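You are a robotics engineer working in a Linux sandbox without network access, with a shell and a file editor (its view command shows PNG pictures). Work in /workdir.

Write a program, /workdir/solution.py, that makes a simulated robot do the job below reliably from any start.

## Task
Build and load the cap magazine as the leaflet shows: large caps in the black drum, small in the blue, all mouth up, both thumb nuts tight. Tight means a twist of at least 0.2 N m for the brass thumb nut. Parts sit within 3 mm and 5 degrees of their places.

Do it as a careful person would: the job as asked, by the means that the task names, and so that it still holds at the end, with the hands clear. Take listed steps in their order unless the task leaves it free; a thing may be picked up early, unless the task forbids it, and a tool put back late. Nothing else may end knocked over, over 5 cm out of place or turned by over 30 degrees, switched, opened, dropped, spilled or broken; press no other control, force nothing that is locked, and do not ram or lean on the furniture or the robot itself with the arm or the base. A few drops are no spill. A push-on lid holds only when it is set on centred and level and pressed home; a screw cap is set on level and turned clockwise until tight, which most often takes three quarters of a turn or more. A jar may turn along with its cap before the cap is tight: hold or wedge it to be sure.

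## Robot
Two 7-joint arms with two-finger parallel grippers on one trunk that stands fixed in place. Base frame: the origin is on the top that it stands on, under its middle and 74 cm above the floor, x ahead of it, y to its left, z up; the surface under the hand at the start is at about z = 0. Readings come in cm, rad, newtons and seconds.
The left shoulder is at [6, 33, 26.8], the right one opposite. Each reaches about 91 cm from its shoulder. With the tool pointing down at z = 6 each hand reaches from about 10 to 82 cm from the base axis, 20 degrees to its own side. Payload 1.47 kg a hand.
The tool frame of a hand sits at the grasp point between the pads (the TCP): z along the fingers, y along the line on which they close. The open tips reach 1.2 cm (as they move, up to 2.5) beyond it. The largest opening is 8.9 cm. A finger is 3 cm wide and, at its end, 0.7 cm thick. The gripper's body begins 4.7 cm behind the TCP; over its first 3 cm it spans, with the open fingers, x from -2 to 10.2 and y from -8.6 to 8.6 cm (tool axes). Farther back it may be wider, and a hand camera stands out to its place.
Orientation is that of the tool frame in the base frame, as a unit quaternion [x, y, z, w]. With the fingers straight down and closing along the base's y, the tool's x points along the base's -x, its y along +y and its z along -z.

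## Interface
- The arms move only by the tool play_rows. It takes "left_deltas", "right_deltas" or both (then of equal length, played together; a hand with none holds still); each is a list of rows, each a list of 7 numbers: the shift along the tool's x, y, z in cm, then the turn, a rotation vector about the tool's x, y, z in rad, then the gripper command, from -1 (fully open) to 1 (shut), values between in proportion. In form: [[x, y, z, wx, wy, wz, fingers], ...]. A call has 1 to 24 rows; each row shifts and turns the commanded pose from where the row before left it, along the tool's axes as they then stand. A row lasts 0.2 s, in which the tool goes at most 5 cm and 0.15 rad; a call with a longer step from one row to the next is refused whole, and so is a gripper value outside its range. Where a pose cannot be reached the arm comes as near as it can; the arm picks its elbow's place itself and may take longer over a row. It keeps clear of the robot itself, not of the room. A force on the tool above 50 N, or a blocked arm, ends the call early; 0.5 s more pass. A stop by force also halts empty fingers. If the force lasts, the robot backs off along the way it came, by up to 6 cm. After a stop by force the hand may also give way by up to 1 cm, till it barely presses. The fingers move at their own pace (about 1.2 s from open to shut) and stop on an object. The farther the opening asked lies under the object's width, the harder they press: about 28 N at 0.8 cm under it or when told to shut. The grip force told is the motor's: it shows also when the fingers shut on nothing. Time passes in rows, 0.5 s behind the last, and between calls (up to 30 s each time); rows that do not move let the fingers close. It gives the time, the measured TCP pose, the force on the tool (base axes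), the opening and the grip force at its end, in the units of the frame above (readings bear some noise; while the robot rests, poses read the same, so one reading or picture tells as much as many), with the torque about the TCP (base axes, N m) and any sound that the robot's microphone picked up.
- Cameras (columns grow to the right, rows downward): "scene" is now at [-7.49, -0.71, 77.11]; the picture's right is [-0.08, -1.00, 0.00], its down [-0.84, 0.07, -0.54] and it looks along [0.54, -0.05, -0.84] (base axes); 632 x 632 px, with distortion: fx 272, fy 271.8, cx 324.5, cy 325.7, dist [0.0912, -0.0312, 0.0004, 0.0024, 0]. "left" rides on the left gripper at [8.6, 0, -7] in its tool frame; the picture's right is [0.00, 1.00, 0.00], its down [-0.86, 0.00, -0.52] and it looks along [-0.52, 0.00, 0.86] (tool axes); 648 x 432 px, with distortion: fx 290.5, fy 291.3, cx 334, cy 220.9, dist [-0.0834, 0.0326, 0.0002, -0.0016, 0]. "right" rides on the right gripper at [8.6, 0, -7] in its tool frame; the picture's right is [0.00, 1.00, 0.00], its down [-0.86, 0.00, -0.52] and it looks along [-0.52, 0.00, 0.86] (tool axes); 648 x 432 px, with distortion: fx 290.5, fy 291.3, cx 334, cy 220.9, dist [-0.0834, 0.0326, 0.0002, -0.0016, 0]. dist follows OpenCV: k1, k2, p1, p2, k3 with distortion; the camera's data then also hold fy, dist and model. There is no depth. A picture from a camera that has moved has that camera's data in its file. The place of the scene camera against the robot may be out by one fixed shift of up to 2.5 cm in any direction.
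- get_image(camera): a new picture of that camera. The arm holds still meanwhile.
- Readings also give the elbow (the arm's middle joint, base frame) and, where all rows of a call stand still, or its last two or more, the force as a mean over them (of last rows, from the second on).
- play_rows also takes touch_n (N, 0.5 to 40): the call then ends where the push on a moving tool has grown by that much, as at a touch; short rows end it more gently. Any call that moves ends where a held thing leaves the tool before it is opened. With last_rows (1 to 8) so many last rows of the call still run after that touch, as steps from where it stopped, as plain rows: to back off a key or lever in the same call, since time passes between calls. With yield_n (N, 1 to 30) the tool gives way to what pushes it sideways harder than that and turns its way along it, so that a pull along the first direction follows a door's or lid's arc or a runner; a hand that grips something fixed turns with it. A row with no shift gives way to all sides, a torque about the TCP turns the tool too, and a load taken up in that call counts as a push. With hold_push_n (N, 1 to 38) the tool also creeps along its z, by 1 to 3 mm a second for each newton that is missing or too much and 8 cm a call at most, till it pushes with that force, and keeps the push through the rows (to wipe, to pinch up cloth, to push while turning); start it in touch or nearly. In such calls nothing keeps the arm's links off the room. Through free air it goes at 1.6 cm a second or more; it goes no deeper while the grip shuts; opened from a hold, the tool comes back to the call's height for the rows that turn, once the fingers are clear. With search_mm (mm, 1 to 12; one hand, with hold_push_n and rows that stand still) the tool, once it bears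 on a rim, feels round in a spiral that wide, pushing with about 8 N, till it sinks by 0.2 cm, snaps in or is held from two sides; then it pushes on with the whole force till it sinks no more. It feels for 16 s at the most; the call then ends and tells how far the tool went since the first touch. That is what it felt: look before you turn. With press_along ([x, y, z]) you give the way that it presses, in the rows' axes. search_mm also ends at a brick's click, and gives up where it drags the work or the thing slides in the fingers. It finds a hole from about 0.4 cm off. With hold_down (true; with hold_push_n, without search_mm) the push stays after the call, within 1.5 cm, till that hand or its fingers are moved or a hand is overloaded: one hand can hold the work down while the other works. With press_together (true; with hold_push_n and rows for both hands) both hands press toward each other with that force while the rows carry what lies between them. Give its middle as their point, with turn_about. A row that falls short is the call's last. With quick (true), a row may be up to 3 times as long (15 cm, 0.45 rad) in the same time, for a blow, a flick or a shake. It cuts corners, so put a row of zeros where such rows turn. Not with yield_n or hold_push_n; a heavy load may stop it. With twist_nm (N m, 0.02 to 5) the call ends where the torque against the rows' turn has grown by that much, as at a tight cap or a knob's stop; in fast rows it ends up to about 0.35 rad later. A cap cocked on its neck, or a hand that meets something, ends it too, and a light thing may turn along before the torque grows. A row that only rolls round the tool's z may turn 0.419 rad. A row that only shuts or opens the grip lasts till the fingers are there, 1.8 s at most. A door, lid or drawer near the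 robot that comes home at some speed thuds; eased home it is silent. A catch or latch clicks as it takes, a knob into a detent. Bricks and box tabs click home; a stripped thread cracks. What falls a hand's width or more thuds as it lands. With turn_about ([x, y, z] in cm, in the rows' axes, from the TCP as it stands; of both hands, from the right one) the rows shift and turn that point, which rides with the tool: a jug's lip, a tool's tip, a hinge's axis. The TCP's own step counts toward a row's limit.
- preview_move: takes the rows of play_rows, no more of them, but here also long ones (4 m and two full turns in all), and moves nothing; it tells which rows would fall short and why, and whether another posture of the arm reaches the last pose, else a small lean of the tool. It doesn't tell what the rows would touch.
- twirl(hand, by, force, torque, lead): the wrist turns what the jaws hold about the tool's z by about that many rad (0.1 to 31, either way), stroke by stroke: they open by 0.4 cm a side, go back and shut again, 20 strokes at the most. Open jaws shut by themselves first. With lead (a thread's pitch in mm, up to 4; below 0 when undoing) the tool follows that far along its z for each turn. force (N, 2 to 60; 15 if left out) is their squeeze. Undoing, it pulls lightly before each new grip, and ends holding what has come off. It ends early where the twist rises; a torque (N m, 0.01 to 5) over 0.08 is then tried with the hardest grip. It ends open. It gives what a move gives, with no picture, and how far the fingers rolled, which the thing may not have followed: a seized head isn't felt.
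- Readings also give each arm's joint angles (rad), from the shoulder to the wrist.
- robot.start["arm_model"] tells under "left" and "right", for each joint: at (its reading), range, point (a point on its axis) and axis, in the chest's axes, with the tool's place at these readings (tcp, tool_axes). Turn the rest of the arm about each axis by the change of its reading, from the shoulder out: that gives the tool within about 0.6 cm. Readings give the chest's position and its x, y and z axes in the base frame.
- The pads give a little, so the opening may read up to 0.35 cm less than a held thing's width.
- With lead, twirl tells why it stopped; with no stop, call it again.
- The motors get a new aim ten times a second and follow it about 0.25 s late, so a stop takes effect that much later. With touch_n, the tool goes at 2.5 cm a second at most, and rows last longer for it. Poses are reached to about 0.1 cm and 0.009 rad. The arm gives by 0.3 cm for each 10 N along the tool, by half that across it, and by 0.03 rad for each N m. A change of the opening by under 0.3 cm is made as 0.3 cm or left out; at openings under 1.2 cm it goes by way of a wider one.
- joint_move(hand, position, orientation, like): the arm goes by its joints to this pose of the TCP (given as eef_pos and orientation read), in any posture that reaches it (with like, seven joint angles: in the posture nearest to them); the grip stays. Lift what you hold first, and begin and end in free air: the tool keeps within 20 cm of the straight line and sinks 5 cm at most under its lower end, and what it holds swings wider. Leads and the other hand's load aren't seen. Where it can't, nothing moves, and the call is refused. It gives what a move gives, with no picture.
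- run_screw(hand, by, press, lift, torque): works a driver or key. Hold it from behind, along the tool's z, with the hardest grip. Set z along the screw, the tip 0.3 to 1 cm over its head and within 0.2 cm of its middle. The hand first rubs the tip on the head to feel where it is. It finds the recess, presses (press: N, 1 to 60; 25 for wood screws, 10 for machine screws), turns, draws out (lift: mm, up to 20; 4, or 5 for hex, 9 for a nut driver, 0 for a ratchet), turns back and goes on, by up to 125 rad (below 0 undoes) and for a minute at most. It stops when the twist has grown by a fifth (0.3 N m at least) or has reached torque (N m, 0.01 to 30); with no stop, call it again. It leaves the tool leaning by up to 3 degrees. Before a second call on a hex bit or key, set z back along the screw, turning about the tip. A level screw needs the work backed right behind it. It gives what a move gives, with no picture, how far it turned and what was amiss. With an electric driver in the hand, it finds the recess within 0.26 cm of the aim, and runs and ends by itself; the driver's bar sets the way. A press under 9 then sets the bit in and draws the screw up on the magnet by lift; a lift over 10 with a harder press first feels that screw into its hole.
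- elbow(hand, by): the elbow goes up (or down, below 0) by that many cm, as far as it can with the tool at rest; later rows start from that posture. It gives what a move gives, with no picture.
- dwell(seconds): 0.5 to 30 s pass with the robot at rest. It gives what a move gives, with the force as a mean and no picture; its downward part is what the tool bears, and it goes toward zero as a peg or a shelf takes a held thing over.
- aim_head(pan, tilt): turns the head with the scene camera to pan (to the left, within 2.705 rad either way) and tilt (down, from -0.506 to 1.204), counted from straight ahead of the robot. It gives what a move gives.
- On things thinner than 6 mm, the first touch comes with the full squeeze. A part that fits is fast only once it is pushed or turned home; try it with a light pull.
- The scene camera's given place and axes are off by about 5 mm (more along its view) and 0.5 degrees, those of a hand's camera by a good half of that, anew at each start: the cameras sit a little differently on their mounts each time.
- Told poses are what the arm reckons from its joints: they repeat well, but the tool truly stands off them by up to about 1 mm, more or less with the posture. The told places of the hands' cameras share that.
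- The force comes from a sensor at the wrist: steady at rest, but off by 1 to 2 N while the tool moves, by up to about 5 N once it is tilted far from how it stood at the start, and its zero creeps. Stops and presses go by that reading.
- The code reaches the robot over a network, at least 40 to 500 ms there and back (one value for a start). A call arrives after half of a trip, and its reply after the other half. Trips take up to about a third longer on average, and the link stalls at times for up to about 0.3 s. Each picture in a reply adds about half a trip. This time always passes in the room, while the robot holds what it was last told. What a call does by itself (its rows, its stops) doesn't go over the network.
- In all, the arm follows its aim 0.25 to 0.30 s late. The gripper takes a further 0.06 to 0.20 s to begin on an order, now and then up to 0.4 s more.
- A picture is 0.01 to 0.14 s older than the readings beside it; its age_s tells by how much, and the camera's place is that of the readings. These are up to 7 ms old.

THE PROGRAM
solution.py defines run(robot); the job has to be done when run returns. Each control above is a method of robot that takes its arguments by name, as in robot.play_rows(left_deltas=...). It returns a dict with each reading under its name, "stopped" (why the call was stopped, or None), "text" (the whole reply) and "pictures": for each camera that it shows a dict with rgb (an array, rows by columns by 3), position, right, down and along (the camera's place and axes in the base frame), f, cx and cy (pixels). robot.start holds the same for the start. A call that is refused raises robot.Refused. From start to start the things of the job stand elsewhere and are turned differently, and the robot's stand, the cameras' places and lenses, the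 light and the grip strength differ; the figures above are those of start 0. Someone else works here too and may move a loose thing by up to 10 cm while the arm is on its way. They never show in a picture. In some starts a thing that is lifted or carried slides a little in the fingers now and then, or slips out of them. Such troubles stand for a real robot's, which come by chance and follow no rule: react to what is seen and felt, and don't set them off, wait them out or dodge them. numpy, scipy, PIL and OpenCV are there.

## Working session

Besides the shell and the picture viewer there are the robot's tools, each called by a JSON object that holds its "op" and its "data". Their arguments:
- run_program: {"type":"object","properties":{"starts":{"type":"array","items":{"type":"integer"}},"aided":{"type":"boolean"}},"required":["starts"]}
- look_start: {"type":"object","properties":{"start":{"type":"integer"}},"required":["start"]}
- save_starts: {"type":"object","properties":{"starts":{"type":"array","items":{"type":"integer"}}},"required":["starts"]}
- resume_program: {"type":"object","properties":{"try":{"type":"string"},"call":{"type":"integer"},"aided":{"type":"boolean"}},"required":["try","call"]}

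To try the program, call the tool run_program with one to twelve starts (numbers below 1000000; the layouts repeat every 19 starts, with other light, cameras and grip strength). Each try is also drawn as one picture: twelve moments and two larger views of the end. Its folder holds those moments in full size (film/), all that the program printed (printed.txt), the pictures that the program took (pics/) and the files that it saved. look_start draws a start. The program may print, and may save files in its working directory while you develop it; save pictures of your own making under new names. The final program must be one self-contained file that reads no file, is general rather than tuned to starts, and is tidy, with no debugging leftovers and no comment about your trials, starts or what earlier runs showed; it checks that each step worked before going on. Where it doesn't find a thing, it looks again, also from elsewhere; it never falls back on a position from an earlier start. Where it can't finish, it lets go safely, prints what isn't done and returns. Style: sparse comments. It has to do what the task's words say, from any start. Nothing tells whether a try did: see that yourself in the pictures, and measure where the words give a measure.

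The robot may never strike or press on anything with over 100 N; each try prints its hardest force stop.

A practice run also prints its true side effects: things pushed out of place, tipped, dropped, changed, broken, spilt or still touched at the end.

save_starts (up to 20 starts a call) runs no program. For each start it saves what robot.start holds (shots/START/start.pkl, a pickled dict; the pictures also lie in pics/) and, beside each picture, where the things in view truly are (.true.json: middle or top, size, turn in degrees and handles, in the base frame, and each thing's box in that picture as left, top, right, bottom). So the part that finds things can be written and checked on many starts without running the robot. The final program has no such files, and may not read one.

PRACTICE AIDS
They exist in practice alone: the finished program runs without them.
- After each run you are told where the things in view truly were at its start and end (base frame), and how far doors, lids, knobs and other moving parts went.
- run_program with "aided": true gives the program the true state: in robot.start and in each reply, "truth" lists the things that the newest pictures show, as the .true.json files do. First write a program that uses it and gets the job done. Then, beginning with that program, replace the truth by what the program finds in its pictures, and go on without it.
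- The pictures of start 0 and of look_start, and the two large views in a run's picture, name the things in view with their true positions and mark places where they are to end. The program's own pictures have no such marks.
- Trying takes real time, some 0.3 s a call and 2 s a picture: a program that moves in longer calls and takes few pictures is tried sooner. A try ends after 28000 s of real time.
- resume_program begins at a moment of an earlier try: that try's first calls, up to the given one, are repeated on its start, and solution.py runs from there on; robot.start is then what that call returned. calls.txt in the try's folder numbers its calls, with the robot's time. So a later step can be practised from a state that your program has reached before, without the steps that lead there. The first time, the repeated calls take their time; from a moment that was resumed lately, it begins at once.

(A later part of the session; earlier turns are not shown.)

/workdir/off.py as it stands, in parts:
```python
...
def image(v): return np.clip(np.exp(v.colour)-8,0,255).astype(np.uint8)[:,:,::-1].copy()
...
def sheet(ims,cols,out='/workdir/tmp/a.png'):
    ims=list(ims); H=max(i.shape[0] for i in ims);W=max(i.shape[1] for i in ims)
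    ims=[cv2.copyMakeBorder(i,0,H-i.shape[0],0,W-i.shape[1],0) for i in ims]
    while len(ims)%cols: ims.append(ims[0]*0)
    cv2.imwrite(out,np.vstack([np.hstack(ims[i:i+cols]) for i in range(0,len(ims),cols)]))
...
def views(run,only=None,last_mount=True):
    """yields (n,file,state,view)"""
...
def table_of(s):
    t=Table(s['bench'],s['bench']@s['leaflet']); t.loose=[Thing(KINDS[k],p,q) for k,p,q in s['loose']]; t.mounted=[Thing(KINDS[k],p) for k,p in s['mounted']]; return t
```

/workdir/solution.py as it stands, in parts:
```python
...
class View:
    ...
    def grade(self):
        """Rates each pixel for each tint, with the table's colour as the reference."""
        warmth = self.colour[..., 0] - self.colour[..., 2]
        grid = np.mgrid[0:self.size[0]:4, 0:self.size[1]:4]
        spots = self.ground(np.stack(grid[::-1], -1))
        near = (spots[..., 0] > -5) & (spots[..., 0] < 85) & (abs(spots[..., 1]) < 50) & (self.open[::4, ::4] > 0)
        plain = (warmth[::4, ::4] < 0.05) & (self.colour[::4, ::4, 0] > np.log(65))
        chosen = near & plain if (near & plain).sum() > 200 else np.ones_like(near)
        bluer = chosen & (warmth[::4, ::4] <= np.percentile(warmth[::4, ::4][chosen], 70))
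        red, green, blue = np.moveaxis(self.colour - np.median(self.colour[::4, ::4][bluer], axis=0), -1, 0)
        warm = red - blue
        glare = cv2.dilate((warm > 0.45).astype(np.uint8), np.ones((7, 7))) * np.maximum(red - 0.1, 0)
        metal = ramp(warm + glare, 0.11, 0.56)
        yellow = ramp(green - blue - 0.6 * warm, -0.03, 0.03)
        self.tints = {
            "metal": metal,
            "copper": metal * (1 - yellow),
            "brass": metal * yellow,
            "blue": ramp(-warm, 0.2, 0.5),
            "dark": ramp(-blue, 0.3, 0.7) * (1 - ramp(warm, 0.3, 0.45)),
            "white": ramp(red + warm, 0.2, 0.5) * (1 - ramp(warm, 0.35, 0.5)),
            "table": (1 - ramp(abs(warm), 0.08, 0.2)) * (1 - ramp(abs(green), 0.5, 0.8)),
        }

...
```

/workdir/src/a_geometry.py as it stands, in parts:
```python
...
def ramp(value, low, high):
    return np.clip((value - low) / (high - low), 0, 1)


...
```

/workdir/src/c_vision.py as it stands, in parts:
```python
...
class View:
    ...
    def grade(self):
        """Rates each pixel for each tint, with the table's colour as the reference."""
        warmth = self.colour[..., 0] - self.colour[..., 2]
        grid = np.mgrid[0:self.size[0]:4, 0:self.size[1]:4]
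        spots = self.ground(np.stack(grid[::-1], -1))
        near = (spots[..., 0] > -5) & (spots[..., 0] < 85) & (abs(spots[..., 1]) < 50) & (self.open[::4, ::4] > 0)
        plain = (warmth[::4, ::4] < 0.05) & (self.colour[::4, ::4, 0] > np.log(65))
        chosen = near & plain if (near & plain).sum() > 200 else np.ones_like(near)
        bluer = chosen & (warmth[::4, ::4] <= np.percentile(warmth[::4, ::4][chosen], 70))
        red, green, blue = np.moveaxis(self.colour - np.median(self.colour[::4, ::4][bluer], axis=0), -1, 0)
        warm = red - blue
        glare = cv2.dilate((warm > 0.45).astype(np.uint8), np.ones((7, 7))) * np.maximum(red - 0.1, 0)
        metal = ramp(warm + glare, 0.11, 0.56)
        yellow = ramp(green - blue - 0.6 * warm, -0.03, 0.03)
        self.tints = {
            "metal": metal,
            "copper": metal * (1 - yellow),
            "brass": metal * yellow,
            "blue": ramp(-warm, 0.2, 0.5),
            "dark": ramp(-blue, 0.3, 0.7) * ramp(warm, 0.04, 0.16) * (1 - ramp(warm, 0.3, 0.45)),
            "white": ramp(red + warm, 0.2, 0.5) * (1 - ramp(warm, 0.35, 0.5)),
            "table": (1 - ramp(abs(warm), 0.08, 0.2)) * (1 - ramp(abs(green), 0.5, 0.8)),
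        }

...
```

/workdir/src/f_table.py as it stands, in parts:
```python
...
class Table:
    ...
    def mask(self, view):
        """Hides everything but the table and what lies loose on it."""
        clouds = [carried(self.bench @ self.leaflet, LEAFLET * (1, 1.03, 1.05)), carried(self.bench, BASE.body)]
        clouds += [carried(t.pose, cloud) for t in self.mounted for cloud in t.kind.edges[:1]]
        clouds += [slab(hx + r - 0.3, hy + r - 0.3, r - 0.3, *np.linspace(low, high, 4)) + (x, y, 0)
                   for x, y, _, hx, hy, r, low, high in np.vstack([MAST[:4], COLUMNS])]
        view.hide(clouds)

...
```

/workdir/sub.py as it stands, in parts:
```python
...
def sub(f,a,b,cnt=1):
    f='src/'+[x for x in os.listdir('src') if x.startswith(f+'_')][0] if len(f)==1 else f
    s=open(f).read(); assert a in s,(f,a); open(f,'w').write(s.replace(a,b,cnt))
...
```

```bash
cd /workdir && cat src/g_*.py src/h_*.py
```

```text
# Getting about.

SPINS = np.arange(24) * np.pi / 12
LIFT = 4.2


class Mover:
    """Moves one arm at a time over the table while the other one is parked."""

    def __init__(self, robot):
        self.robot = robot
        self.readings = dict(robot.start)
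        self.arms = [Arm(robot, side, self.readings) for side in SHOULDERS]
        self.active = None
        self.table = None

    def other(self, arm):
        return self.arms[1 - self.arms.index(arm)]

    @staticmethod
    def folded(arm, outward):
        bearing = outward * np.sign(SHOULDERS[arm.side][1])
        return frame(SHOULDERS[arm.side] * (1, 1, 0)) @ yawed(bearing) @ frame((31, 0, 39)) @ hand_down(np.pi)

    def parking(self, arm):
        walls = self.table.furniture()[:-len(COLUMNS)]
        for outward in (1.1, 0.5):
            if self.gaps(arm, posture(arm.side, self.folded(arm, outward))[0], OPEN, walls) > 4:
                return self.folded(arm, outward)
        return self.folded(arm, 0.0)

    def use(self, arm):
        if self.active is not arm and self.active is not None:
            self.go(self.active, self.parking(self.active))
        self.active = arm

    def obstacles(self, arm, without=None):
        other = self.other(arm)
        return np.vstack([self.table.obstacles(without), other.prisms(self.parking(other))])

    @staticmethod
    def gaps(arm, joints, width, obstacles, load=()):
        balls = arm.balls(joints, width, load)
        return np.minimum(clearance(balls, obstacles), (balls[..., 2] - balls[..., 3]).min(-1) + 0.5)

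    def strain(self, arm, poses, width, obstacles, rise=0.0):
        """What it costs to come straight down to each pose; infinite where that can't be done."""
        cost = np.zeros(len(poses))
        for lifted in {0.0, rise}:
            joints, slack = posture(arm.side, raised(poses, lifted))
            cost += np.where(slack > 0, 0.6 * (1 - np.clip(slack, 0, 1)) ** 2, np.inf)
            able = np.isfinite(cost)
            if able.any():
                gap = self.gaps(arm, joints[able], width, obstacles)
                cost[able] += np.where(gap > 0.05, 4 * (1 - np.clip(gap / 0.9, 0, 1)) ** 2, np.inf)
        return cost

    def travel(self, arm, poses):
        """Roughly the seconds that it takes to get to each pose."""
        start = arm.pose if self.active in (arm, None) else self.parking(arm)
        roll = abs(posture(arm.side, poses)[0][..., 6] - posture(arm.side, start)[0][6])
        change = 4.0 * (self.active not in (arm, None))
        return np.linalg.norm(place_of(poses) - place_of(start), axis=-1) / 25 + roll + change

    def ways(self, arm, start, goal, by_rows):
        """Lists of legs (end, spin) to try, the better ones first; a leg without a spin is a swing by the joints."""
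        def level(pose, height):
            return raised(pose, max(0.0, height - pose[2, 3]))

        top = max(start[2, 3], goal[2, 3])
        heights = [0, *(top + np.array([0, 1.5, 3, 6, 10])), *[h for h in (24, 32, 39) if h > top + 12]]
        short = wrap(yaw_of(goal) - yaw_of(start))
        manners = [(short, short - 2 * np.pi * np.sign(short)), (None,)]
        for spins in manners if by_rows else manners[::-1]:
            for height, spin in itertools.product(heights, spins):
                yield [(level(start, height), 0.0), (level(goal, height), spin), (goal, 0.0)]
        for bearing, height, first, last in itertools.product((0.0, -0.5), (39, 22), (0, 14, 30), (0, 14, 30)):
            hub = raised(self.folded(arm, bearing), height - 39)
            yield [(level(start, first), 0.0), (hub, None), (level(goal, last), None), (goal, 0.0)]

    def way(self, arm, goal, load):
        """The legs (start, end, spin) of a way that is as clear as a margin asks, or else as its ends are."""
        obstacles, width = self.obstacles(arm), max(arm.width, arm.opening)
        ends = self.gaps(arm, np.array([arm.joints, posture(arm.side, goal)[0]]), width, obstacles, load).min()
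        for way in self.ways(arm, arm.pose, goal, len(load) > 0 or self.travel(arm, goal) < 0.7):
            legs, start, joints = [], arm.pose, arm.joints
            for end, spin in way:
                if np.allclose(start, end, atol=0.01):
                    continue
                path = arm.arc(joints, end) if spin is None else arm.track(joints, line(start, end, 1.2, spin))
                margin = min(1.8 if spin is None else 1.1, ends - 0.15)
                if path is None or self.gaps(arm, path, width, obstacles, load).min() < margin:
                    break
                legs.append((start, end, spin))
                start, joints = end, path[-1]
            else:
                return legs
        raise Trouble("there is no free way")

    def go(self, arm, goal, load=()):
        """Moves the tool, and the points of a load given in its frame, to a pose."""
        self.use(arm)
        for swings, legs in itertools.groupby(self.way(arm, goal, load), key=lambda leg: leg[2] is None):
            if swings:
                stopped = any(arm.swing(end) for _, end, _ in legs)
            else:
                stopped = arm.follow(np.concatenate([line(a, b, 3.5 if len(load) else 4.5, s) for a, b, s in legs]))
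            if stopped:
                raise Trouble("the arm was stopped on its way")
        if np.linalg.norm(place_of(arm.pose) - place_of(goal)) > 1.0:
            raise Trouble("the arm fell short")

    def lookout(self, arms, target, distance, roll=None):
        """An arm and its pose for looking down at a target from a distance."""
        options = []
        for arm, tilt in itertools.product(arms, (-0.35, 0.0, -0.6, 0.3)):
            poses = frame(target) @ hand_down(SPINS, tilt) @ frame(-CAMERA - distance * np.array([-0.45, 0, 0.89]))
            cost = self.strain(arm, poses, OPEN, self.obstacles(arm)) + 2.5 * abs(tilt + 0.3)
            joints = posture(arm.side, poses)[0]
            cost += 5 * (self.gaps(arm, joints, OPEN, self.obstacles(arm)) < 2.5)
            if roll is None:
                cost += 0.3 * self.travel(arm, poses)
            else:
                cost += 3 * abs(joints[:, 6] - roll)
            options.append((cost.min(), arm, poses[cost.argmin()]))
        cost, arm, pose = min(options, key=lambda option: option[0])
        if not np.isfinite(cost):
            raise Trouble("there is no place to look from")
        return arm, pose

# Getting to know the table.

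class Surveyor(Mover):

    def fold_arms(self):
        for arm in self.arms:
            arm.swing(self.folded(arm, 0.0))

    def find_bench(self):
        for aim in (None, (0.0, 1.0), (0.5, 0.9), (-0.5, 0.9), (0.0, 0.7)):
            if aim:
                self.robot.aim_head(pan=aim[0], tilt=aim[1])
            view = View(self.robot.get_image(camera="scene")["pictures"]["scene"])
            view.grade()
            base = find_base(view)
            found = None if base is None else find_leaflet(view, base)
            if found:
                return Table(*found)
        raise Trouble("the base and the leaflet are not to be seen")

    def calibrate_cameras(self):
        """Looks at the base's screws with each hand from several sides; gives the views."""
        table, views, sights = self.table, [], []
        for arm in sorted(self.arms, key=lambda a: -np.linalg.norm(SHOULDERS[a.side] - place_of(table.bench))):
            good = 0
            for roll, distance in ((2.2, 27), (0.0, 22), (-2.2, 30), (-1.1, 24), (1.1, 24), (0.0, 32)):
                try:
                    self.go(*self.lookout([arm], place_of(table.bench), distance, roll))
                except Trouble:
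                    continue
                view = arm.look()
                orange = ramp(view.colour[..., 0] - view.colour[..., 2], 0.3, 0.9)
                ways = np.vstack([slides(2.5, 0.05), (0, 0, 0.6, 0, 0, 0)])
                bench, score, _ = view.fit(table.bench, [BASE.body], ways, orange)
                screws = find_screws(view, bench) if score > 0.35 else []
                sights += [(arm.side, view, index, view.project(place)) for index, place in screws]
                views.append((arm, view))
                good += len(screws) > 2
                if screws:
                    table.bench = raised(bench, -bench[2, 3])
                if good == 3:
                    break
            if good < 2:
                raise Trouble(f"the {arm.side} camera does not see the base's screws")
        table.bench, fixes, error = calibrate(sights, table.bench)
        if error > 0.8:
            raise Trouble("the cameras do not agree on the base")
        for arm, view in views:
            arm.offset, arm.mount = fixes[arm.side]
            view.correct(arm.offset, arm.mount)
        return [view for _, view in views]

    def read_labels(self, views):
        """The sign of the base's y at the end that the blue label marks."""
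        blue = np.zeros(len(LABELS))
        for view, (index, label) in itertools.product(views, enumerate(LABELS)):
            pixels = view.project(carried(self.table.bench, label + box((-0.3, 0, 0.3), np.linspace(-1, 1, 7), (0,))))
            colour = view.sample(view.colour, pixels)
            blue[index] += ((colour[:, 2] - colour[:, 0] > 0.5) * view.sample(view.open, pixels)).sum()
        if blue.max() < 5:
            raise Trouble("the labels on the base are not to be seen")
        return np.sign(LABELS[blue.argmax(), 1])

    def search(self, found, around):
        """Looks over the parts of the table not seen yet, nearest first, until found() holds."""
        table = self.table
        table.unseen &= clearance(np.c_[table.spots, np.zeros(len(table.spots))][:, None], table.furniture()) > 1.5
        for _ in range(14):
            if found() or not table.unseen.any():
                break
            spots = table.spots[table.unseen]
            crowd = (np.linalg.norm(spots[:, None] - spots, axis=-1) < 12).sum(1)
            first = spots[(np.linalg.norm(spots - around, axis=1) - 3 * np.sqrt(crowd)).argmin()]
            table.unseen &= np.linalg.norm(table.spots - first, axis=1) > 4
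            try:
                arm, pose = self.lookout(self.arms, first, 33)
                self.use(arm)
                arm.open(OPEN)
                self.go(arm, pose)
            except Trouble:
                continue
            table.absorb(arm.look())
        return found()

    def survey(self):
        self.fold_arms()
        self.table = table = self.find_bench()
        for arm in self.arms:
            if apart(arm.pose, self.parking(arm)) > 1:
                arm.swing(self.parking(arm))
        views = self.calibrate_cameras()
        self.blue_end = self.read_labels(views)
        for view in views:
            table.absorb(view)
        self.search(lambda: not table.missing(LOOSE), carried(table.bench, [(-8, 0, 0)])[0])
```

```bash
cd /workdir && cat src/i_*.py src/j_*.py src/z_*.py tmp/e_all.py tmp/e_fast.py lg.sh tmp/h.py off.py sub.py
```

```text
# Taking and setting down.

TILTS = (0.0, -0.2, 0.2, -0.4, 0.4, -0.55, 0.55, -0.7, -0.85)
SPARE = 0.9


def grasps(kind, tilt):
    """Tool poses in the frame of an upright thing, one for each spin."""
    offset = np.sign(tilt) * max(0.0, PAD - 0.25 / max(np.tan(abs(tilt)), 0.01))
    height = kind.floor + (PAD - abs(offset)) * np.sin(abs(tilt))
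    return frame(height * UP) @ hand_down(SPINS, tilt) @ frame((-offset, 0, -tip_length(kind.width)))


@dataclass(eq=False)
class Plan:
    cost: float
    arm: Arm
    hold: np.ndarray        # the tool in the thing's frame
    end: np.ndarray         # the thing, once set down


class Handler(Surveyor):

    def __init__(self, robot):
        super().__init__(robot)
        self.load = None

    def plan(self, thing, goal, tilts=TILTS, hover=LIFT):
        """The easiest way to take a thing and set it down at the goal, or None."""
        kind, best = thing.kind, None
        steps = np.arange(len(SPINS))
        fitting = (steps[:, None] - steps) % max(1, round(kind.period / SPINS[1])) == 0
        for tilt, arm in itertools.product(tilts, self.arms):
            if best and best.cost < 4 * abs(tilt):
                break
            holds, obstacles = grasps(kind, tilt), self.obstacles(arm, thing)
            picks, puts = thing.pose @ holds, goal @ holds
            take = self.strain(arm, picks, kind.width + SPARE, obstacles, LIFT)
            take += 0.2 * self.travel(arm, raised(picks, LIFT)) + 1.5 * (kind is COVER) * np.sin(SPINS) ** 2
            put = self.strain(arm, puts, kind.width + SPARE, obstacles, hover)
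            roll = posture(arm.side, picks)[0][:, 6, None] - posture(arm.side, puts)[0][:, 6]
            cost = np.where(fitting, take[:, None] + put + 0.35 * abs(roll) + 4 * abs(tilt), np.inf)
            i, j = np.unravel_index(cost.argmin(), cost.shape)
            if cost[i, j] < (best.cost if best else np.inf):
                best = Plan(cost[i, j], arm, holds[i], goal @ yawed(SPINS[j] - SPINS[i]))
        return best

    def examine(self, arm, thing):
        """Looks at a thing from close by and gives it anew, measured finely."""
        view = arm.look()
        thing.quality = 0.0
        self.table.absorb(view)
        found = [t for t in self.table.loose if t.kind is thing.kind and t.quality > 0]
        found = min(found, key=lambda t: apart(t.pose, thing.pose), default=None)
        if found is None or apart(found.pose, thing.pose) > 3:
            self.table.forget(thing)
            raise Trouble(f"the {thing.kind.name} is not where it was")
        found.pose, score = refine(view, found)
        if score < 0.35:
            raise Trouble(f"the {thing.kind.name} does not show clearly")
        return found

    def approach(self, thing, planner):
        """Brings a hand over a thing, ready to take it."""
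        plan = planner(thing)
        for _ in range(4):
            if plan is None:
                break
            arm = plan.arm
            self.use(arm)
            arm.open(thing.kind.width + SPARE)
            self.go(arm, raised(thing.pose @ plan.hold, LIFT))
            thing = self.examine(arm, thing)
            plan = planner(thing)
            if plan and plan.arm is arm and self.travel(arm, raised(thing.pose @ plan.hold, LIFT)) < 0.5:
                return thing, plan
        raise Trouble(f"there is no way to take the {thing.kind.name}")

    def take(self, thing, planner):
        thing, plan = self.approach(thing, planner)
        arm, kind, grasp = plan.arm, thing.kind, thing.pose @ plan.hold
        arm.slide(raised(grasp, kind.height - kind.floor + 0.8))
        if arm.lower(grasp, 0.5, touch_n=5) > 0.3:
            raise Trouble(f"the fingers met something at the {kind.name}")
        arm.grip(kind.width - SPARE)
        if abs(arm.width + 0.04 - kind.width) > 0.2:
            raise Trouble(f"the fingers did not close on a {kind.name}")
        held = np.linalg.inv(arm.pose) @ thing.pose
        held[1, 3] = 0
        self.table.loose.remove(thing)
        self.load = Thing(kind, held)
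        self.check_load(arm, arm.slide(raised(arm.pose, LIFT), 1.5))
        return plan

    def check_load(self, arm, stopped=None):
        if stopped or abs(arm.width - self.load.kind.width) > 0.5:
            raise Trouble(stopped or f"the {self.load.kind.name} has left the fingers")

    def carry(self, arm, goal):
        """Takes the load to a pose and finds out how it now sits in the fingers."""
        load = self.load
        self.go(arm, goal @ np.linalg.inv(load.pose), carried(load.pose, load.kind.underside))
        self.check_load(arm)
        pose = fit_held(arm.look(), load.kind, arm.pose, arm.pose @ load.pose)
        load.pose = np.linalg.inv(arm.pose) @ pose

    def release(self, arm):
        kind, self.load = self.load.kind, None
        arm.grip(kind.width + SPARE)
        arm.slide(raised(arm.pose, LIFT + 0.5), 1.5)


# The job.

@dataclass(eq=False)
class Seat:
    kind: Kind
    pose: np.ndarray
    mouth: float            # height at which the part's foot meets its guide
    thing: Thing = None


class Assembler(Handler):

    def lay_out(self):
        """The places of all parts, in the leaflet's order."""
        bench = self.table.bench
        posts = [bench @ frame((0, end * POST_OFFSET, 0)) for end in (-self.blue_end, self.blue_end)]
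        seats = [Seat(kind, raised(post, BASE_TOP), STUD_TOP) for kind, post in zip((BLACK_DRUM, BLUE_DRUM), posts)]
        for kind, post in zip(CAPS, posts):
            pockets = sorted(raised(post @ POCKETS, POCKET_FLOOR), key=lambda pocket: apart(pocket, bench).round(1))
            seats += [Seat(kind, pocket, BASE_TOP + DISC_TOP) for pocket in pockets]
        seats.append(Seat(COVER, raised(bench, POST_TOP), STUD_TOP))
        return seats + [Seat(NUT, raised(post, NUT_FOOT), STUD_TOP) for post in posts]

    def pick_for(self, seat):
        things = [t for t in self.table.loose if t.kind is seat.kind]
        return max(things, key=lambda t: t.quality - 0.01 * np.linalg.norm(place_of(t.pose) - place_of(self.active.pose)))

    def push_home(self, arm, seat, end, good):
        """Lowers the load till its foot is no higher than good."""
        goal = end @ np.linalg.inv(self.load.pose)
        arm.lower(raised(goal, seat.mouth + 0.3 - end[2, 3]), 1.0, touch_n=5)
        short = arm.lower(goal, 0.25, touch_n=5)
        self.check_load(arm)
        if end[2, 3] + short > good:
            arm.feel(4, 8)
            self.check_load(arm)
            if (arm.pose @ self.load.pose)[2, 3] > good:
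                raise Trouble(f"the {seat.kind.name} does not go into its place")

    def tighten(self, arm):
        for _ in range(6):
            stopped = arm.call("twirl", hand=arm.side, by=31, force=15, torque=0.3, lead=1.25)
            arm.opening = arm.width
            if stopped:
                return

    def mount(self, seat):
        kind = seat.kind
        goal = raised(seat.pose, max(0.0, seat.mouth + 0.2 - kind.floor - seat.pose[2, 3]) * (kind in CAPS))
        hover = max(seat.mouth, POST_TOP) + 0.8 - goal[2, 3]
        tilts = (0.0,) if kind is NUT else TILTS
        plan = self.take(self.pick_for(seat), lambda thing: self.plan(thing, goal, tilts, hover))
        arm = plan.arm
        self.carry(arm, raised(plan.end, hover))
        if kind in CAPS:
            tips = carried(np.linalg.inv(self.load.pose), box((-PAD, PAD), (0,), (tip_length(kind.width),)))[:, 2].min()
            self.push_home(arm, seat, raised(plan.end, max(seat.mouth + 0.1 - tips, seat.pose[2, 3]) - goal[2, 3]), seat.mouth - 0.3)
        elif kind is NUT:
            self.push_home(arm, seat, plan.end, STUD_TOP - 0.2)
            self.tighten(arm)
        else:
            self.push_home(arm, seat, raised(plan.end, -0.1), seat.pose[2, 3] + 0.25)
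        self.release(arm)
        seat.thing = Thing(kind, seat.pose)
        self.table.mounted.append(seat.thing)
        self.inspect(arm, seat)

    def inspect(self, arm, seat):
        view = arm.look()
        return refine(view, seat.thing)

    def recover(self):
        arm = self.active
        self.load = None
        arm.grip(arm.width + SPARE + 0.9)
        arm.slide(raised(arm.pose, LIFT), 1.5)
        self.table.doubt(place_of(arm.pose), 12)

    def fill(self, seat):
        for _ in range(3):
            if not self.search(lambda: any(t.kind is seat.kind for t in self.table.loose), place_of(self.active.pose)):
                break
            try:
                return self.mount(seat)
            except Trouble:
                self.recover()

    def work(self):
        self.survey()
        self.seats = self.lay_out()
        for seat in self.seats:
            self.fill(seat)
        self.go(self.active, self.parking(self.active))

# ---------------- development harness (not part of the final program) ----------------
import pickle, time, traceback, os
LOG = open('log.txt', 'w')
def log(*a):
    print(*a, file=LOG, flush=True)
np.set_printoptions(precision=2, suppress=True, linewidth=200)
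def ps(T):
    return f"{place_of(T)} yaw {np.degrees(yaw_of(T)):.1f} tilt {np.degrees(np.arccos(np.clip(abs(T[2,2]),0,1))):.1f}"
class Proxy:
    def __init__(s, r):
        s.r = r; s.start = r.start; s.Refused = r.Refused; s.n = 0; s.truth = None; s.t = 0; s.last = None; s.t0 = time.time()
    def __getattr__(s, name):
        def f(**kw):
            s.n += 1
            try:
                out = getattr(s.r, name)(**kw)
            except s.Refused as e:
                log(f'[{s.n}] {name} REFUSED {e}'); raise
            h = kw.get('hand') or ('left' if 'left_deltas' in kw else 'right' if 'right_deltas' in kw else None)
            opts = {k: v for k, v in kw.items() if 'deltas' not in k and k not in ('press_along', 'hand', 'position', 'orientation', 'like')}
            s.t = out.get('time_s', s.t)
            if name == 'get_image':
                s.truth = out.get('truth'); s.last = out['pictures']
                log(f'[{s.n}] picture {kw["camera"]}')
            elif name == 'preview_move':
                log(f'[{s.n}] preview', out['text'][:200].replace('\n', ' '))
            elif h:
                T = frame(out[h + '_eef_pos'], Rotation.from_quat(out[h + '_orientation']).as_rotvec())
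                extra = {k: v for k, v in out.items() if not k.startswith(('left_', 'right_', 'chest', 'head', 'time_s', 'text', 'pictures', 'truth', 'stopped')) and 'joints allow' not in k}
                log(f"[{s.n}] t={s.t} {name} {h[0]} n={len(kw.get(h + '_deltas', []))} {opts or ''} {ps(T)} w={out[h + '_width']} gf={out[h + '_gripper_force']} F={out[h + '_ft_force']} q={np.array(out[h + '_joint angles']).round(1).tolist()} {('STOP ' + out['stopped']) if out['stopped'] else ''} {extra or ''}")
            return out
        return f
NAMES = {'large weld cap': LARGE_CAP, 'small weld cap': SMALL_CAP, 'brass thumb nut': NUT, 'black drum': BLACK_DRUM, 'blue drum': BLUE_DRUM, 'clear cover': COVER, 'large cap holder': HOLDER, 'small cap holder': HOLDER}
JOB = None
def true_of(kind, pose):
    R = JOB.robot
    c = carried(pose, [(0, 0, kind.height / 2)])[0]
    L = [t for t in (R.truth or []) if NAMES.get(t['name']) is kind or (kind in CAPS and NAMES.get(t['name']) in CAPS)]
    if not L: return 'no truth'
    t = min(L, key=lambda t: np.linalg.norm(np.array(t['centre']) - c))
    dy = np.degrees(wrap(np.radians(t['yaw'] - 90) - yaw_of(pose), kind.period)) if kind.period else 0
    return f"TRUE {t['name']} d={np.array(t['centre']) - c} dyaw {dy:.1f} tilt {t['tilt']}"
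def traced(owner, name, after=None, before=None):
    f = owner[name] if isinstance(owner, dict) else getattr(owner, name)
    def g(*a, **k):
        if before: before(*a, **k)
        try:
            r = f(*a, **k)
        except Trouble as e:
            log(f'  TROUBLE in {name}: {e}'); raise
        if after: after(r, *a, **k)
        return r
    if isinstance(owner, dict): owner[name] = g
    else: setattr(owner, name, g)
STATES = {}
def keep(r, arm):
    tb = JOB.table
    STATES[JOB.robot.n] = dict(side=arm.side, mount=arm.mount, offset=arm.offset, pose=arm.pose, width=arm.width, truth=JOB.robot.truth, bench=tb.bench, leaflet=tb.leaflet,
        loose=[(t.kind.name, t.pose, t.quality) for t in tb.loose], mounted=[(t.kind.name, t.pose) for t in tb.mounted], load=JOB.load and (JOB.load.kind.name, JOB.load.pose))
    pickle.dump(STATES, open('states.pkl', 'wb'))
traced(Arm, 'look', keep)
traced(globals(), 'calibrate', lambda r, sights, b: log('  calibrate', len(sights), ps(r[0]), {h: (place_of(o), place_of(m), np.degrees(turn_of(m))) for h, (o, m) in r[1].items()}, 'rms', round(r[2], 2)))
def show_table(r=None, *a):
    tb = JOB.table
    log('  leaflet', ps(tb.leaflet))
    for t in tb.loose: log('   ', t.kind.name, ps(t.pose), round(t.quality, 2))
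traced(Table, 'absorb', lambda r, tb, v: log('  absorb:', {k.name: sum(t.kind is k for t in tb.loose) for k in LOOSE}, 'unseen', tb.unseen.sum()))
traced(Surveyor, 'survey', show_table)
def attach(job):
    global JOB
    JOB = job
    return job

def rel(T, P):
    return place_of(np.linalg.inv(T) @ P)
traced(Handler, 'examine', lambda r, j, arm, th: log('  examine', r.kind.name, ps(r.pose), round(r.quality, 2), 'moved', round(float(apart(r.pose, th.pose)), 2), true_of(r.kind, r.pose)))
traced(Handler, 'plan', lambda r, j, th, *a: log('  plan', th.kind.name, r and (r.arm.side, round(r.cost, 2), ps(th.pose @ r.hold))))
traced(globals(), 'fit_held', lambda r, v, k, tool, pose: log('  held', k.name, 'fit shift', place_of(r) - place_of(pose), round(np.degrees(wrap(yaw_of(r) - yaw_of(pose))), 1), true_of(k, pose)))
traced(Assembler, 'inspect', lambda r, j, arm, seat: log('  inspect', seat.kind.name, r and (place_of(r[0]) - place_of(seat.pose), round(r[1], 2)), true_of(seat.kind, seat.pose)))
traced(Assembler, 'mount', before=lambda j, seat: log('=== mount', seat.kind.name, ps(seat.pose)))
def run(robot):
    job = attach(Assembler(Proxy(robot)))
    try:
        job.work()
        print('undone', [s.kind.name for s in job.seats if not s.thing], 't', job.robot.t)
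    except Exception:
        log(traceback.format_exc()); print(traceback.format_exc()[-600:])
Assembler.tighten = lambda s, arm: None
def run(robot):
    job = attach(Assembler(Proxy(robot)))
    try:
        job.work()
        print('undone', [s.kind.name for s in job.seats if not s.thing], 't', job.robot.t)
    except Exception:
        log(traceback.format_exc()); print(traceback.format_exc()[-600:])
#!/bin/bash
# lg.sh run : compact log
sed -e 's/ gf=[0-9.]*//; s/ q=\[[^]]*\]//; s/np.float64//g; s/play_rows/rows/; s/stopped in row/row/; s/ ([a-z]* hand): the force on the tool changed.*/ touch/; s/  */ /g' /workdir/runs/$1*/log.txt | grep -v 'absorb:\|\] picture' | cut -c1-${2:-170}
import sys; sys.path.insert(0,'/workdir')
from off import *
run=sys.argv[1]; only=[int(a) for a in sys.argv[2:]]
ims=[]
for n,f,s,v in views(run,only=only):
    tb=table_of(s)
    if not s['load']: tb.mask(v)
    v.grade()
    im=image(v); im=(im*(.7+.3*v.open)[...,None]).astype(np.uint8)
    items=[]
    if s['load']: items.append((s['pose']@s['load'][1],KINDS[s['load'][0]].edges))
    else: items+=[(t.pose,[t.kind.body]) for t in find_things(v)]
    for T,outs in items:
        p,_=v.contour(T,outs)
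        for q in v.project(carried(T,p)): cv2.circle(im,tuple(int(x) for x in (q*8).round()),8,(0,255,0),-1,cv2.LINE_AA,3)
    cv2.putText(im,str(n),(5,20),0,.6,(0,0,255),2); ims.append(im)
sheet(ims,2)
# offline helpers
import sys, glob, json, pickle, numpy as np, cv2, time
def load(*names):
    g={}
    for f in sorted(glob.glob('/workdir/src/[a-y]_*.py')):
        exec(compile(open(f).read(),f,'exec'),g)
    return g
globals().update({k:v for k,v in load().items() if not k.startswith('__')})
def pic(f):
    d=json.load(open(f[:-4]+'.json')); d['rgb']=cv2.imread(f)[:,:,::-1].copy(); return d
def truth(f): return json.load(open(f[:-4]+'.true.json'))['things']
def image(v): return np.clip(np.exp(v.colour)-8,0,255).astype(np.uint8)[:,:,::-1].copy()
def crop(v,items,half=None,size=300,gain=1.0,text=''):
    """items: list of (pose,outlines,colour)"""
    uv=v.project(np.vstack([carried(items[0][0],o) for o in items[0][1]])); c=(uv.min(0)+uv.max(0))/2
    half=half or np.ptp(uv,axis=0).max()*.65+4; s=size/2/half
    M=np.array([[s,0,size/2-s*c[0]],[0,s,size/2-s*c[1]]])
    im=image(v).astype(np.float32); im*=(.7+.3*v.open)[...,None]
    im=cv2.warpAffine(np.clip(255*(im/255)**(1/gain),0,255).astype(np.uint8),M,(size,size),flags=cv2.INTER_CUBIC)
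    for T,outs,col in items:
        p,n=v.contour(T,outs)
        for q in (v.project(carried(T,p))-c)*s+size/2:
            if abs(q).max()<5000: cv2.circle(im,tuple(int(x) for x in (q*8).round()),8,col,-1,cv2.LINE_AA,3)
    for i,t in enumerate(text.split('\n')): cv2.putText(im,t,(3,13+14*i),0,.42,(255,255,255),3); cv2.putText(im,t,(3,13+14*i),0,.42,(0,0,0),1)
    return im
def sheet(ims,cols,out='/workdir/tmp/a.png'):
    ims=list(ims); H=max(i.shape[0] for i in ims);W=max(i.shape[1] for i in ims)
    ims=[cv2.copyMakeBorder(i,0,H-i.shape[0],0,W-i.shape[1],0) for i in ims]
    while len(ims)%cols: ims.append(ims[0]*0)
    cv2.imwrite(out,np.vstack([np.hstack(ims[i:i+cols]) for i in range(0,len(ims),cols)]))
np.set_printoptions(precision=2,suppress=True,linewidth=170)
KINDS={k.name:k for k in LOOSE}
NAMES={'large weld cap':LARGE_CAP,'small weld cap':SMALL_CAP,'brass thumb nut':NUT,'black drum':BLACK_DRUM,'blue drum':BLUE_DRUM,'clear cover':COVER,'large cap holder':HOLDER,'small cap holder':HOLDER}
def views(run,only=None,last_mount=True):
    """yields (n,file,state,view)"""
    d=glob.glob(f'/workdir/runs/{run}*')[0]; S=pickle.load(open(d+'/states.pkl','rb'))
    fs=[f for f in sorted(glob.glob(d+'/pics/*.png'),key=lambda f:int(f.split('/')[-1].split('_')[0])) if 'scene' not in f and '/000_' not in f]
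    mounts={s['side']:(s.get('offset',np.eye(4)),s['mount']) for s in S.values()}
    for (n,s),f in zip(S.items(),fs):
        if only is not None and n not in only: continue
        v=View(pic(f)); v.correct(*(mounts[s['side']] if last_mount else (s.get('offset',np.eye(4)),s['mount']))); v.hide([carried(s['pose'],c) for c in finger_clouds(s['width'])])
        yield n,f,s,v
def table_of(s):
    t=Table(s['bench'],s['bench']@s['leaflet']); t.loose=[Thing(KINDS[k],p,q) for k,p,q in s['loose']]; t.mounted=[Thing(KINDS[k],p) for k,p in s['mounted']]; return t
import os; os.chdir('/workdir')
def sub(f,a,b,cnt=1):
    f='src/'+[x for x in os.listdir('src') if x.startswith(f+'_')][0] if len(f)==1 else f
    s=open(f).read(); assert a in s,(f,a); open(f,'w').write(s.replace(a,b,cnt))
def cut(f,a,b,new):
    """replace from the start of a up to the start of b"""
    f='src/'+[x for x in os.listdir('src') if x.startswith(f+'_')][0] if len(f)==1 else f
    s=open(f).read(); i=s.index(a); j=s.index(b,i+1) if b else len(s); open(f,'w').write(s[:i]+new+s[j:])
```

View /workdir/start0/pics/000_scene.png

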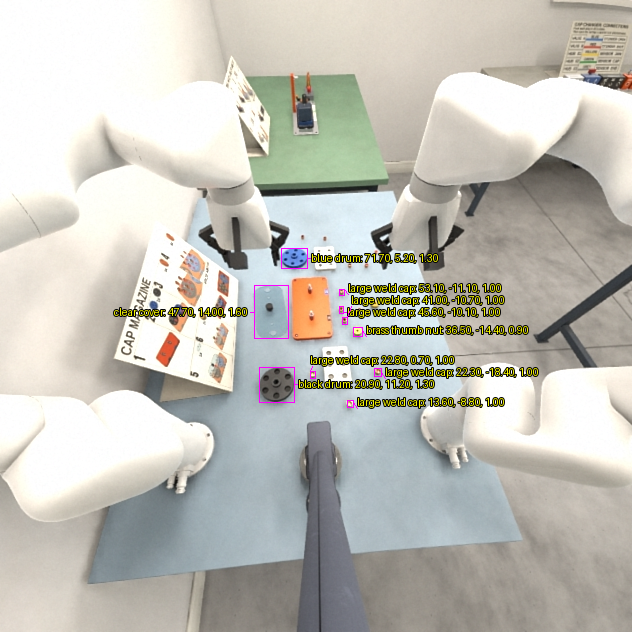

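```bash
cd /workdir && ls runs runs/010_start8 && cat tmp/reg.py && cat tmp/det.py && ./lg.sh 010_start8 150 | head -70
```

```text
runs:
002_start5
003_start5
005_start5
006_start5
007_start10
007_start24
007_start3
007_start5
008_start12
008_start8
009_start5
010_start8
011_start8

runs/010_start8:
calls.txt
film
film.png
log.txt
pics
printed.txt
solution.py
states.pkl
# detection regression over all logged views with truth
import sys; sys.path.insert(0,'/workdir')
from off import *
tot=miss=false=0
for run in sys.argv[1:]:
  for n,f,s,v in views(run):
    if s.get('load') or not s['truth']: continue
    tb=table_of(s); tb.bench=pickle.load(open(glob.glob(f'/workdir/runs/{run}*')[0]+'/states.pkl','rb')).popitem()[1]['bench']; tb.mask(v); v.grade(); found=find_things(v)
    for t in s['truth']:
        k=NAMES.get(t['name'])
        if k is None: continue
        c=np.array(t['centre']); T=frame(c-(0,0,k.height/2))@yawed(np.radians(t['yaw']-90))
        if c[2]>k.height/2+0.3 or np.linalg.norm(c-place_of(v.eye))>42: continue
        vis=v.sample(v.open,v.project(carried(T,k.body))).mean()
        if vis<(0.97 if k not in (BLACK_DRUM,BLUE_DRUM) else 0.75): continue
        tot+=1
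        g=[x for x in found if np.linalg.norm(middle_of(x)[:2]-c[:2])<1.0]
        if not g or g[0].kind is not k or np.linalg.norm(middle_of(g[0])[:2]-c[:2])>0.3:
            miss+=1; print(run,n,t['name'],c,'dist %.0f'%np.linalg.norm(c-place_of(v.eye)),[(x.kind.name,middle_of(x),round(x.quality,2)) for x in g])
print(tot,miss)
import sys; sys.path.insert(0,'/workdir')
from off import *
K={'large weld cap':LARGE_CAP,'small weld cap':SMALL_CAP,'brass thumb nut':NUT,'black drum':BLACK_DRUM,'blue drum':BLUE_DRUM,'clear cover':COVER,'large cap holder':HOLDER,'small cap holder':HOLDER}
ims=[];bad=[]
import collections
stat=collections.defaultdict(list)
for n in list(range(19))+[24,31]:
    st=pickle.load(open(f'shots/{n}/start.pkl','rb'))
    v=View(pic(f'shots/{n}/pics/000_scene.png')); v.grade(); b,l=find_leaflet(v,find_base(v)); rel=np.linalg.inv(b)@l
    tr={}
    for m in (n%19,n%19+19):
        for f in glob.glob(f'shots/{m}/pics/*.png'):
            for t in truth(f): tr[tuple(t['centre'])]=t
    for h in ('left','right'):
        f=f'shots/{n}/pics/000_{h}.png'; v=View(pic(f)); arm=Arm(None,h,st)
        v.hide([carried(arm.pose,c) for c in finger_clouds(8.87)],3)
        bb,s,seen=v.fit(b,[BASE.body],slides(3,.05),ramp(v.colour[...,0]-v.colour[...,2],.3,.9))
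        if s<.4: bb=b
        v.hide([carried(bb@rel,LEAFLET),carried(bb,BASE.body)],3); t0=time.time(); v.grade(); th=find_things(v); dt=time.time()-t0
        for x in th:
            t=min(tr.values(),key=lambda t:np.hypot(*(np.array(t['centre'][:2])-place_of(x.pose)[:2]))); d=np.hypot(*(np.array(t['centre'][:2])-place_of(x.pose)[:2]))
            sc=v.scale(place_of(x.pose))
            if d>2: 
                if x.kind not in (HOLDER,): bad.append(crop(v,[(x.pose,[x.kind.body],(0,255,0))],size=200,text=f'{n}{h[0]} ghost {x.kind.name}\n{x.quality:.2f} {sc:.1f}'))
            elif K.get(t['name']) is not x.kind: bad.append(crop(v,[(x.pose,[x.kind.body],(0,255,0))],size=200,text=f'{n}{h[0]} {x.kind.name}\nis {t["name"]}\n{x.quality:.2f} {sc:.1f}'))
            else: stat[x.kind.name].append((d,x.quality/min(1,sc/14),abs(wrap(yaw_of(x.pose)-np.radians(t['yaw']-90),np.pi))*57))
        for t in tr.values():
            if t['name'] not in K: continue
            k=K[t['name']]; T=frame((*t['centre'][:2],0),np.radians(t['yaw']-90)*UP)
            if np.linalg.norm(place_of(T)-place_of(v.eye))>55: continue
            if v.rate(T,*v.contour(T,[k.body]),v.colour,3)[1]<.8: continue
            if not any(apart(x.pose,T)<2 for x in th): bad.append(crop(v,[(T,[k.body],(0,0,255))],size=200,text=f'{n}{h[0]} missed {k.name}\n{v.scale(place_of(T)):.1f}'))
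        print(n,h,len(th),round(dt,2),end='; ')
print()
for k,a in stat.items(): print(k,len(a),np.percentile(a,[0,10,50,100],axis=0).T.tolist().__repr__()[:0],*np.percentile(a,[0,10,50,100],axis=0).T)
print(len(bad)); sheet(bad[:54],9)
[1] t=0.8 rows l n=1 [31.9 3.15 37.97] yaw -0.0 tilt 0.0 w=8.88 F=[0.6, -0.3, 0.2] 
[2] t=4.3 joint_move l n=0 [31.97 33.06 39.01] yaw 180.0 tilt 0.3 w=8.88 F=[0.4, -0.2, -0.2] 
[3] t=5.3 rows r n=2 [ 39.66 -23.85 38.08] yaw -0.0 tilt 0.3 w=8.88 F=[0.0, -0.1, -0.3] 
[4] t=8.9 joint_move r n=0 [ 32. -32.95 38.99] yaw -179.9 tilt 0.2 w=8.88 F=[0.0, 0.4, 0.0] 
[6] t=11.5 joint_move r n=0 [ 17.79 -56.15 39.01] yaw 116.9 tilt 0.4 w=8.88 F=[-0.4, -0.5, 0.1] 
[7] t=15.0 joint_move l n=0 [59.73 -3.39 17.22] yaw -104.9 tilt 20.0 w=8.88 F=[0.1, 0.7, 0.3] 
[9] t=18.7 joint_move l n=0 [55.11 1.45 12.26] yaw 150.1 tilt 20.1 w=8.88 F=[0.9, -0.4, 0.0] 
[11] t=22.8 joint_move l n=0 [59.78 1.21 20.17] yaw 30.1 tilt 19.9 w=8.88 F=[0.3, -0.1, 0.0] 
[13] t=25.6 joint_move l n=0 [57.27 2.83 14.29] yaw 105.3 tilt 19.9 w=8.88 F=[0.4, -0.6, 0.3] 
[15] t=28.5 joint_move l n=0 [32.02 33.05 39.06] yaw 179.9 tilt 0.5 w=8.88 F=[0.4, 0.0, -0.3] 
[16] t=33.4 rows r n=17 [57.32 2.55 17.41] yaw 105.1 tilt 19.8 w=8.88 F=[0.0, 0.1, 0.2] 
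[18] t=37.9 joint_move r n=0 [55.86 -1.57 12.3 ] yaw -150.0 tilt 20.0 w=8.88 F=[-0.1, 0.4, -0.1] 
[20] t=42.0 joint_move r n=0 [59.66 -0.68 20.23] yaw -30.0 tilt 20.2 w=8.88 F=[-0.3, 0.1, 0.3] 
[22] t=45.3 joint_move r n=0 [56.89 -3.08 14.24] yaw -105.0 tilt 20.1 w=8.88 F=[-0.1, 0.4, 0.1] 
 calibrate 25 [57.98 -0. 0. ] yaw 89.7 tilt 0.0 {'left': (array([ 0.04, -0.01, 0. ]), array([ 0.12, -0.14, 0.05]), array([-0.12, -0.08, 0.1 ])), 'righ
[24] t=52.5 joint_move r n=0 [ 67.16 -33.28 23.19] yaw -134.8 tilt 20.1 w=8.88 F=[0.1, 0.5, 0.0] 
[26] t=55.7 joint_move r n=0 [ 37.11 -27.32 23.18] yaw -134.9 tilt 20.2 w=8.88 F=[-0.1, 0.5, -0.2] 
[28] t=59.5 joint_move r n=0 [82.95 -8.63 22.03] yaw -150.1 tilt 34.5 w=8.88 F=[0.1, 0.4, 0.0] 
[30] t=63.7 joint_move r n=0 [31.92 17.19 23.15] yaw -104.9 tilt 20.1 w=8.88 F=[-0.2, 0.4, 0.0] 
 leaflet [24.42 -5.35 -0. ] yaw 8.1 tilt 0.0
 blue drum [80.22 9.92 0. ] yaw -0.0 tilt 0.0 0.67
 thumb nut [ 65.96 -18.62 0. ] yaw -0.0 tilt 0.0 0.65
 cover [59.06 12.22 0. ] yaw 85.1 tilt 0.0 0.58
 large cap [44.72 11.28 0. ] yaw -0.0 tilt 0.0 0.76
 large cap [41.24 5.27 0. ] yaw -0.0 tilt 0.0 0.73
 small cap [51.6 -7.28 0. ] yaw -0.0 tilt 0.0 0.47
 large cap [ 53.02 -12.55 0. ] yaw -0.0 tilt 0.0 0.54
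 large cap [ 58.17 -17.38 0. ] yaw -0.0 tilt 0.0 0.54
 small cap [ 66.24 -11.96 0. ] yaw -0.0 tilt 0.0 0.58
 small cap [ 61.04 -13.64 0. ] yaw -0.0 tilt 0.0 0.55
 thumb nut [ 44.48 -18.78 0. ] yaw -0.0 tilt 0.0 0.5
 large cap [ 44.67 -10.65 0. ] yaw -0.0 tilt 0.0 0.57
 large cap [ 31.61 -22.16 0. ] yaw -0.0 tilt 0.0 0.51
 cap holder [35.56 -6.42 -0. ] yaw 89.8 tilt 0.0 0.46
 small cap [ 73.59 -21.27 0. ] yaw -0.0 tilt 0.0 0.5
 small cap [ 76.46 -20.33 0. ] yaw -0.0 tilt 0.0 0.49
 small cap [ 71.16 -13.99 0. ] yaw -0.0 tilt 0.0 0.53
 cap holder [80.49 -6.47 0. ] yaw 89.6 tilt 0.0 0.59
 black drum [29.47 19.28 0. ] yaw -0.0 tilt 0.0 0.42
=== mount black drum [52.38 0.03 1.4 ] yaw 89.7 tilt 0.0
 plan black drum ('right', (0.14), '[29.47 19.28 3.99] yaw -90.0 tilt 0.0')
[32] t=67.2 rows r n=1 [31.86 17.2 23.14] yaw -104.9 tilt 20.1 w=3.56 F=[-0.1, 0.6, -0.1] 
[33] t=68.5 joint_move r n=0 [29.53 19.3 8.18] yaw -90.0 tilt 0.0 w=3.56 F=[0.2, 0.3, 0.2] 
 TROUBLE in examine: the black drum is not where it was
 TROUBLE in mount: the black drum is not where it was
[35] t=70.1 rows r n=1 [29.5 19.28 8.18] yaw -90.0 tilt 0.1 w=5.35 F=[0.0, 0.0, 0.1] 
[36] t=71.5 rows r n=3 [29.52 19.29 12.42] yaw -90.0 tilt 0.1 w=5.35 F=[-0.2, 0.3, -0.3] 
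[37] t=73.9 rows r n=5 [28.78 17.14 23.05] yaw -105.0 tilt 20.1 w=8.88 F=[-0.1, -0.1, -0.3] 
=== mount black drum [52.38 0.03 1.4 ] yaw 89.7 tilt 0.0
 plan black drum ('right', (0.18), '[28.71 25.43 3.99] yaw -90.0 tilt 0.0')
[39] t=80.5 rows r n=19 [28.82 25.43 8.31] yaw -89.8 tilt 0.2 w=3.53 F=[0.0, 0.0, -0.1] 
 TROUBLE in examine: the black drum is not where it was
 TROUBLE in mount: the black drum is not where it was
[41] t=82.4 rows r n=1 [28.8 25.41 8.27] yaw -90.0 tilt 0.1 w=5.43 F=[0.0, 0.1, -0.1] 
[42] t=83.5 rows r n=3 [28.8 25.4 9.42] yaw -90.0 tilt 0.0 w=5.43 F=[-0.2, -0.1, 0.1] {'right hand out of reach, approached as far as the arm can': 'r
[43] t=90.0 rows r n=20 [28.83 23.22 23.15] yaw -105.1 tilt 19.9 w=8.85 F=[0.2, 0.2, -0.2] 
=== mount black drum [52.38 0.03 1.4 ] yaw 89.7 tilt 0.0
 plan black drum ('right', (0.15), '[28.65 25.6 3.99] yaw -105.0 tilt 0.0')
[45] t=96.8 rows r n=20 [28.72 25.57 8.23] yaw -104.8 tilt 0.1 w=3.53 F=[-0.1, 0.1, -0.4] 
 examine black drum [28.83 25.35 0. ] yaw -29.4 tilt 0.0 0.4 moved 0.3 TRUE black drum d=[-0.13 0.05 0. ] dyaw 0.4 tilt 0
 plan black drum ('right', (0.17), '[28.83 25.35 3.99] yaw -104.4 tilt 0.0')
[47] t=99.3 rows r n=1 [28.83 25.38 5.91] yaw -104.4 tilt 0.1 w=3.53 F=[-0.3, 0.2, 0.2] 
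[48] t=100.7 rows r n=4 {'touch_n': 5} [28.86 25.33 3.94] yaw -104.4 tilt 0.1 w=3.53 F=[0.0, 0.3, 0.3] 
[49] t=102.1 rows r n=1 [28.87 25.35 3.96] yaw -104.4 tilt 0.2 w=2.6 F=[0.0, 0.5, 0.3] 
[50] t=103.3 rows r n=3 [28.86 25.32 8.15] yaw -104.4 tilt 0.1 w=2.6 F=[0.0, -0.1, -1.5] 
[51] t=108.8 rows r n=20 [52.34 0.02 10.13] yaw -165.2 tilt 0.5 w=2.6 F=[-0.1, 0.2, -1.3] 
 held black drum fit shift [0. 0. 0.02] -0.5 TRUE black drum d=[ 0.02 -0.02 0.03] dyaw 0.2 tilt 0
[53] t=109.9 rows r n=1 {'touch_n': 5} [52.43 0.01 9.93] yaw -165.1 tilt 0.2 w=2.6 F=[-0.2, 0.2, -1.3] 
[54] t=114.3 rows r n=19 {'touch_n': 5} [52.43 0.02 5.38] yaw -164.6 tilt 0.2 w=2.6 F=[-1.4, -0.9, 2.4] 
[55] t=115.3 rows r n=1 [52.43 0.1 5.3 ] yaw -164.5 tilt 0.1 w=3.53 F=[-0.8, 0.1, 2.8] 
```

```bash
cd /workdir && python - <<'E'
from sub import *
sub('c','ramp(-blue, 0.3, 0.7) * ramp(warm, 0.04, 0.16) * (1','ramp(-blue, 0.3, 0.7) * (1')
E
grep -n "TROUBLE in examine" -B3 runs/010_start8/log.txt | grep picture; cat > tmp/dk.py <<'E'
import sys; sys.path.insert(0,'/workdir')
from off import *
run=sys.argv[1]; only=[int(a) for a in sys.argv[2:]]
ims=[]
for n,f,s,v in views(run,only=only):
    tb=table_of(s); tb.mask(v); v.grade()
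    im=image(v); ims.append(cv2.resize(im,None,fx=.75,fy=.75))
    ims.append(cv2.resize(cv2.cvtColor((v.tints['dark']*255).astype(np.uint8),cv2.COLOR_GRAY2BGR),None,fx=.75,fy=.75))
sheet(ims,4)
E
grep -n "cover" runs/010_start8/log.txt | head; python tmp/dk.py 010 34 40 46
```

```text
69-[34] picture right
81-[40] picture right
421-[270] picture right
433-[276] picture right
445-[282] picture right
25:  absorb: {'black drum': 0, 'blue drum': 0, 'cover': 1, 'cap holder': 2, 'thumb nut': 2, 'large cap': 4, 'small cap': 4} unseen 1053
26:  absorb: {'black drum': 0, 'blue drum': 0, 'cover': 1, 'cap holder': 2, 'thumb nut': 2, 'large cap': 5, 'small cap': 4} unseen 1018
27:  absorb: {'black drum': 0, 'blue drum': 1, 'cover': 1, 'cap holder': 2, 'thumb nut': 2, 'large cap': 5, 'small cap': 6} unseen 966
28:  absorb: {'black drum': 0, 'blue drum': 1, 'cover': 1, 'cap holder': 2, 'thumb nut': 2, 'large cap': 5, 'small cap': 6} unseen 953
29:  absorb: {'black drum': 0, 'blue drum': 1, 'cover': 1, 'cap holder': 2, 'thumb nut': 2, 'large cap': 5, 'small cap': 6} unseen 934
30:  absorb: {'black drum': 0, 'blue drum': 1, 'cover': 1, 'cap holder': 2, 'thumb nut': 2, 'large cap': 5, 'small cap': 6} unseen 932
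31:  absorb: {'black drum': 0, 'blue drum': 1, 'cover': 1, 'cap holder': 2, 'thumb nut': 2, 'large cap': 4, 'small cap': 6} unseen 906
32:  absorb: {'black drum': 0, 'blue drum': 1, 'cover': 1, 'cap holder': 2, 'thumb nut': 2, 'large cap': 5, 'small cap': 6} unseen 905
35:  absorb: {'black drum': 0, 'blue drum': 1, 'cover': 1, 'cap holder': 2, 'thumb nut': 2, 'large cap': 6, 'small cap': 6} unseen 613
38:  absorb: {'black drum': 0, 'blue drum': 1, 'cover': 1, 'cap holder': 2, 'thumb nut': 2, 'large cap': 6, 'small cap': 6} unseen 509
```

```bash
cd /workdir && python tmp/dk.py 010 34 40 270 276 282 31
```

```text
(no output)
```

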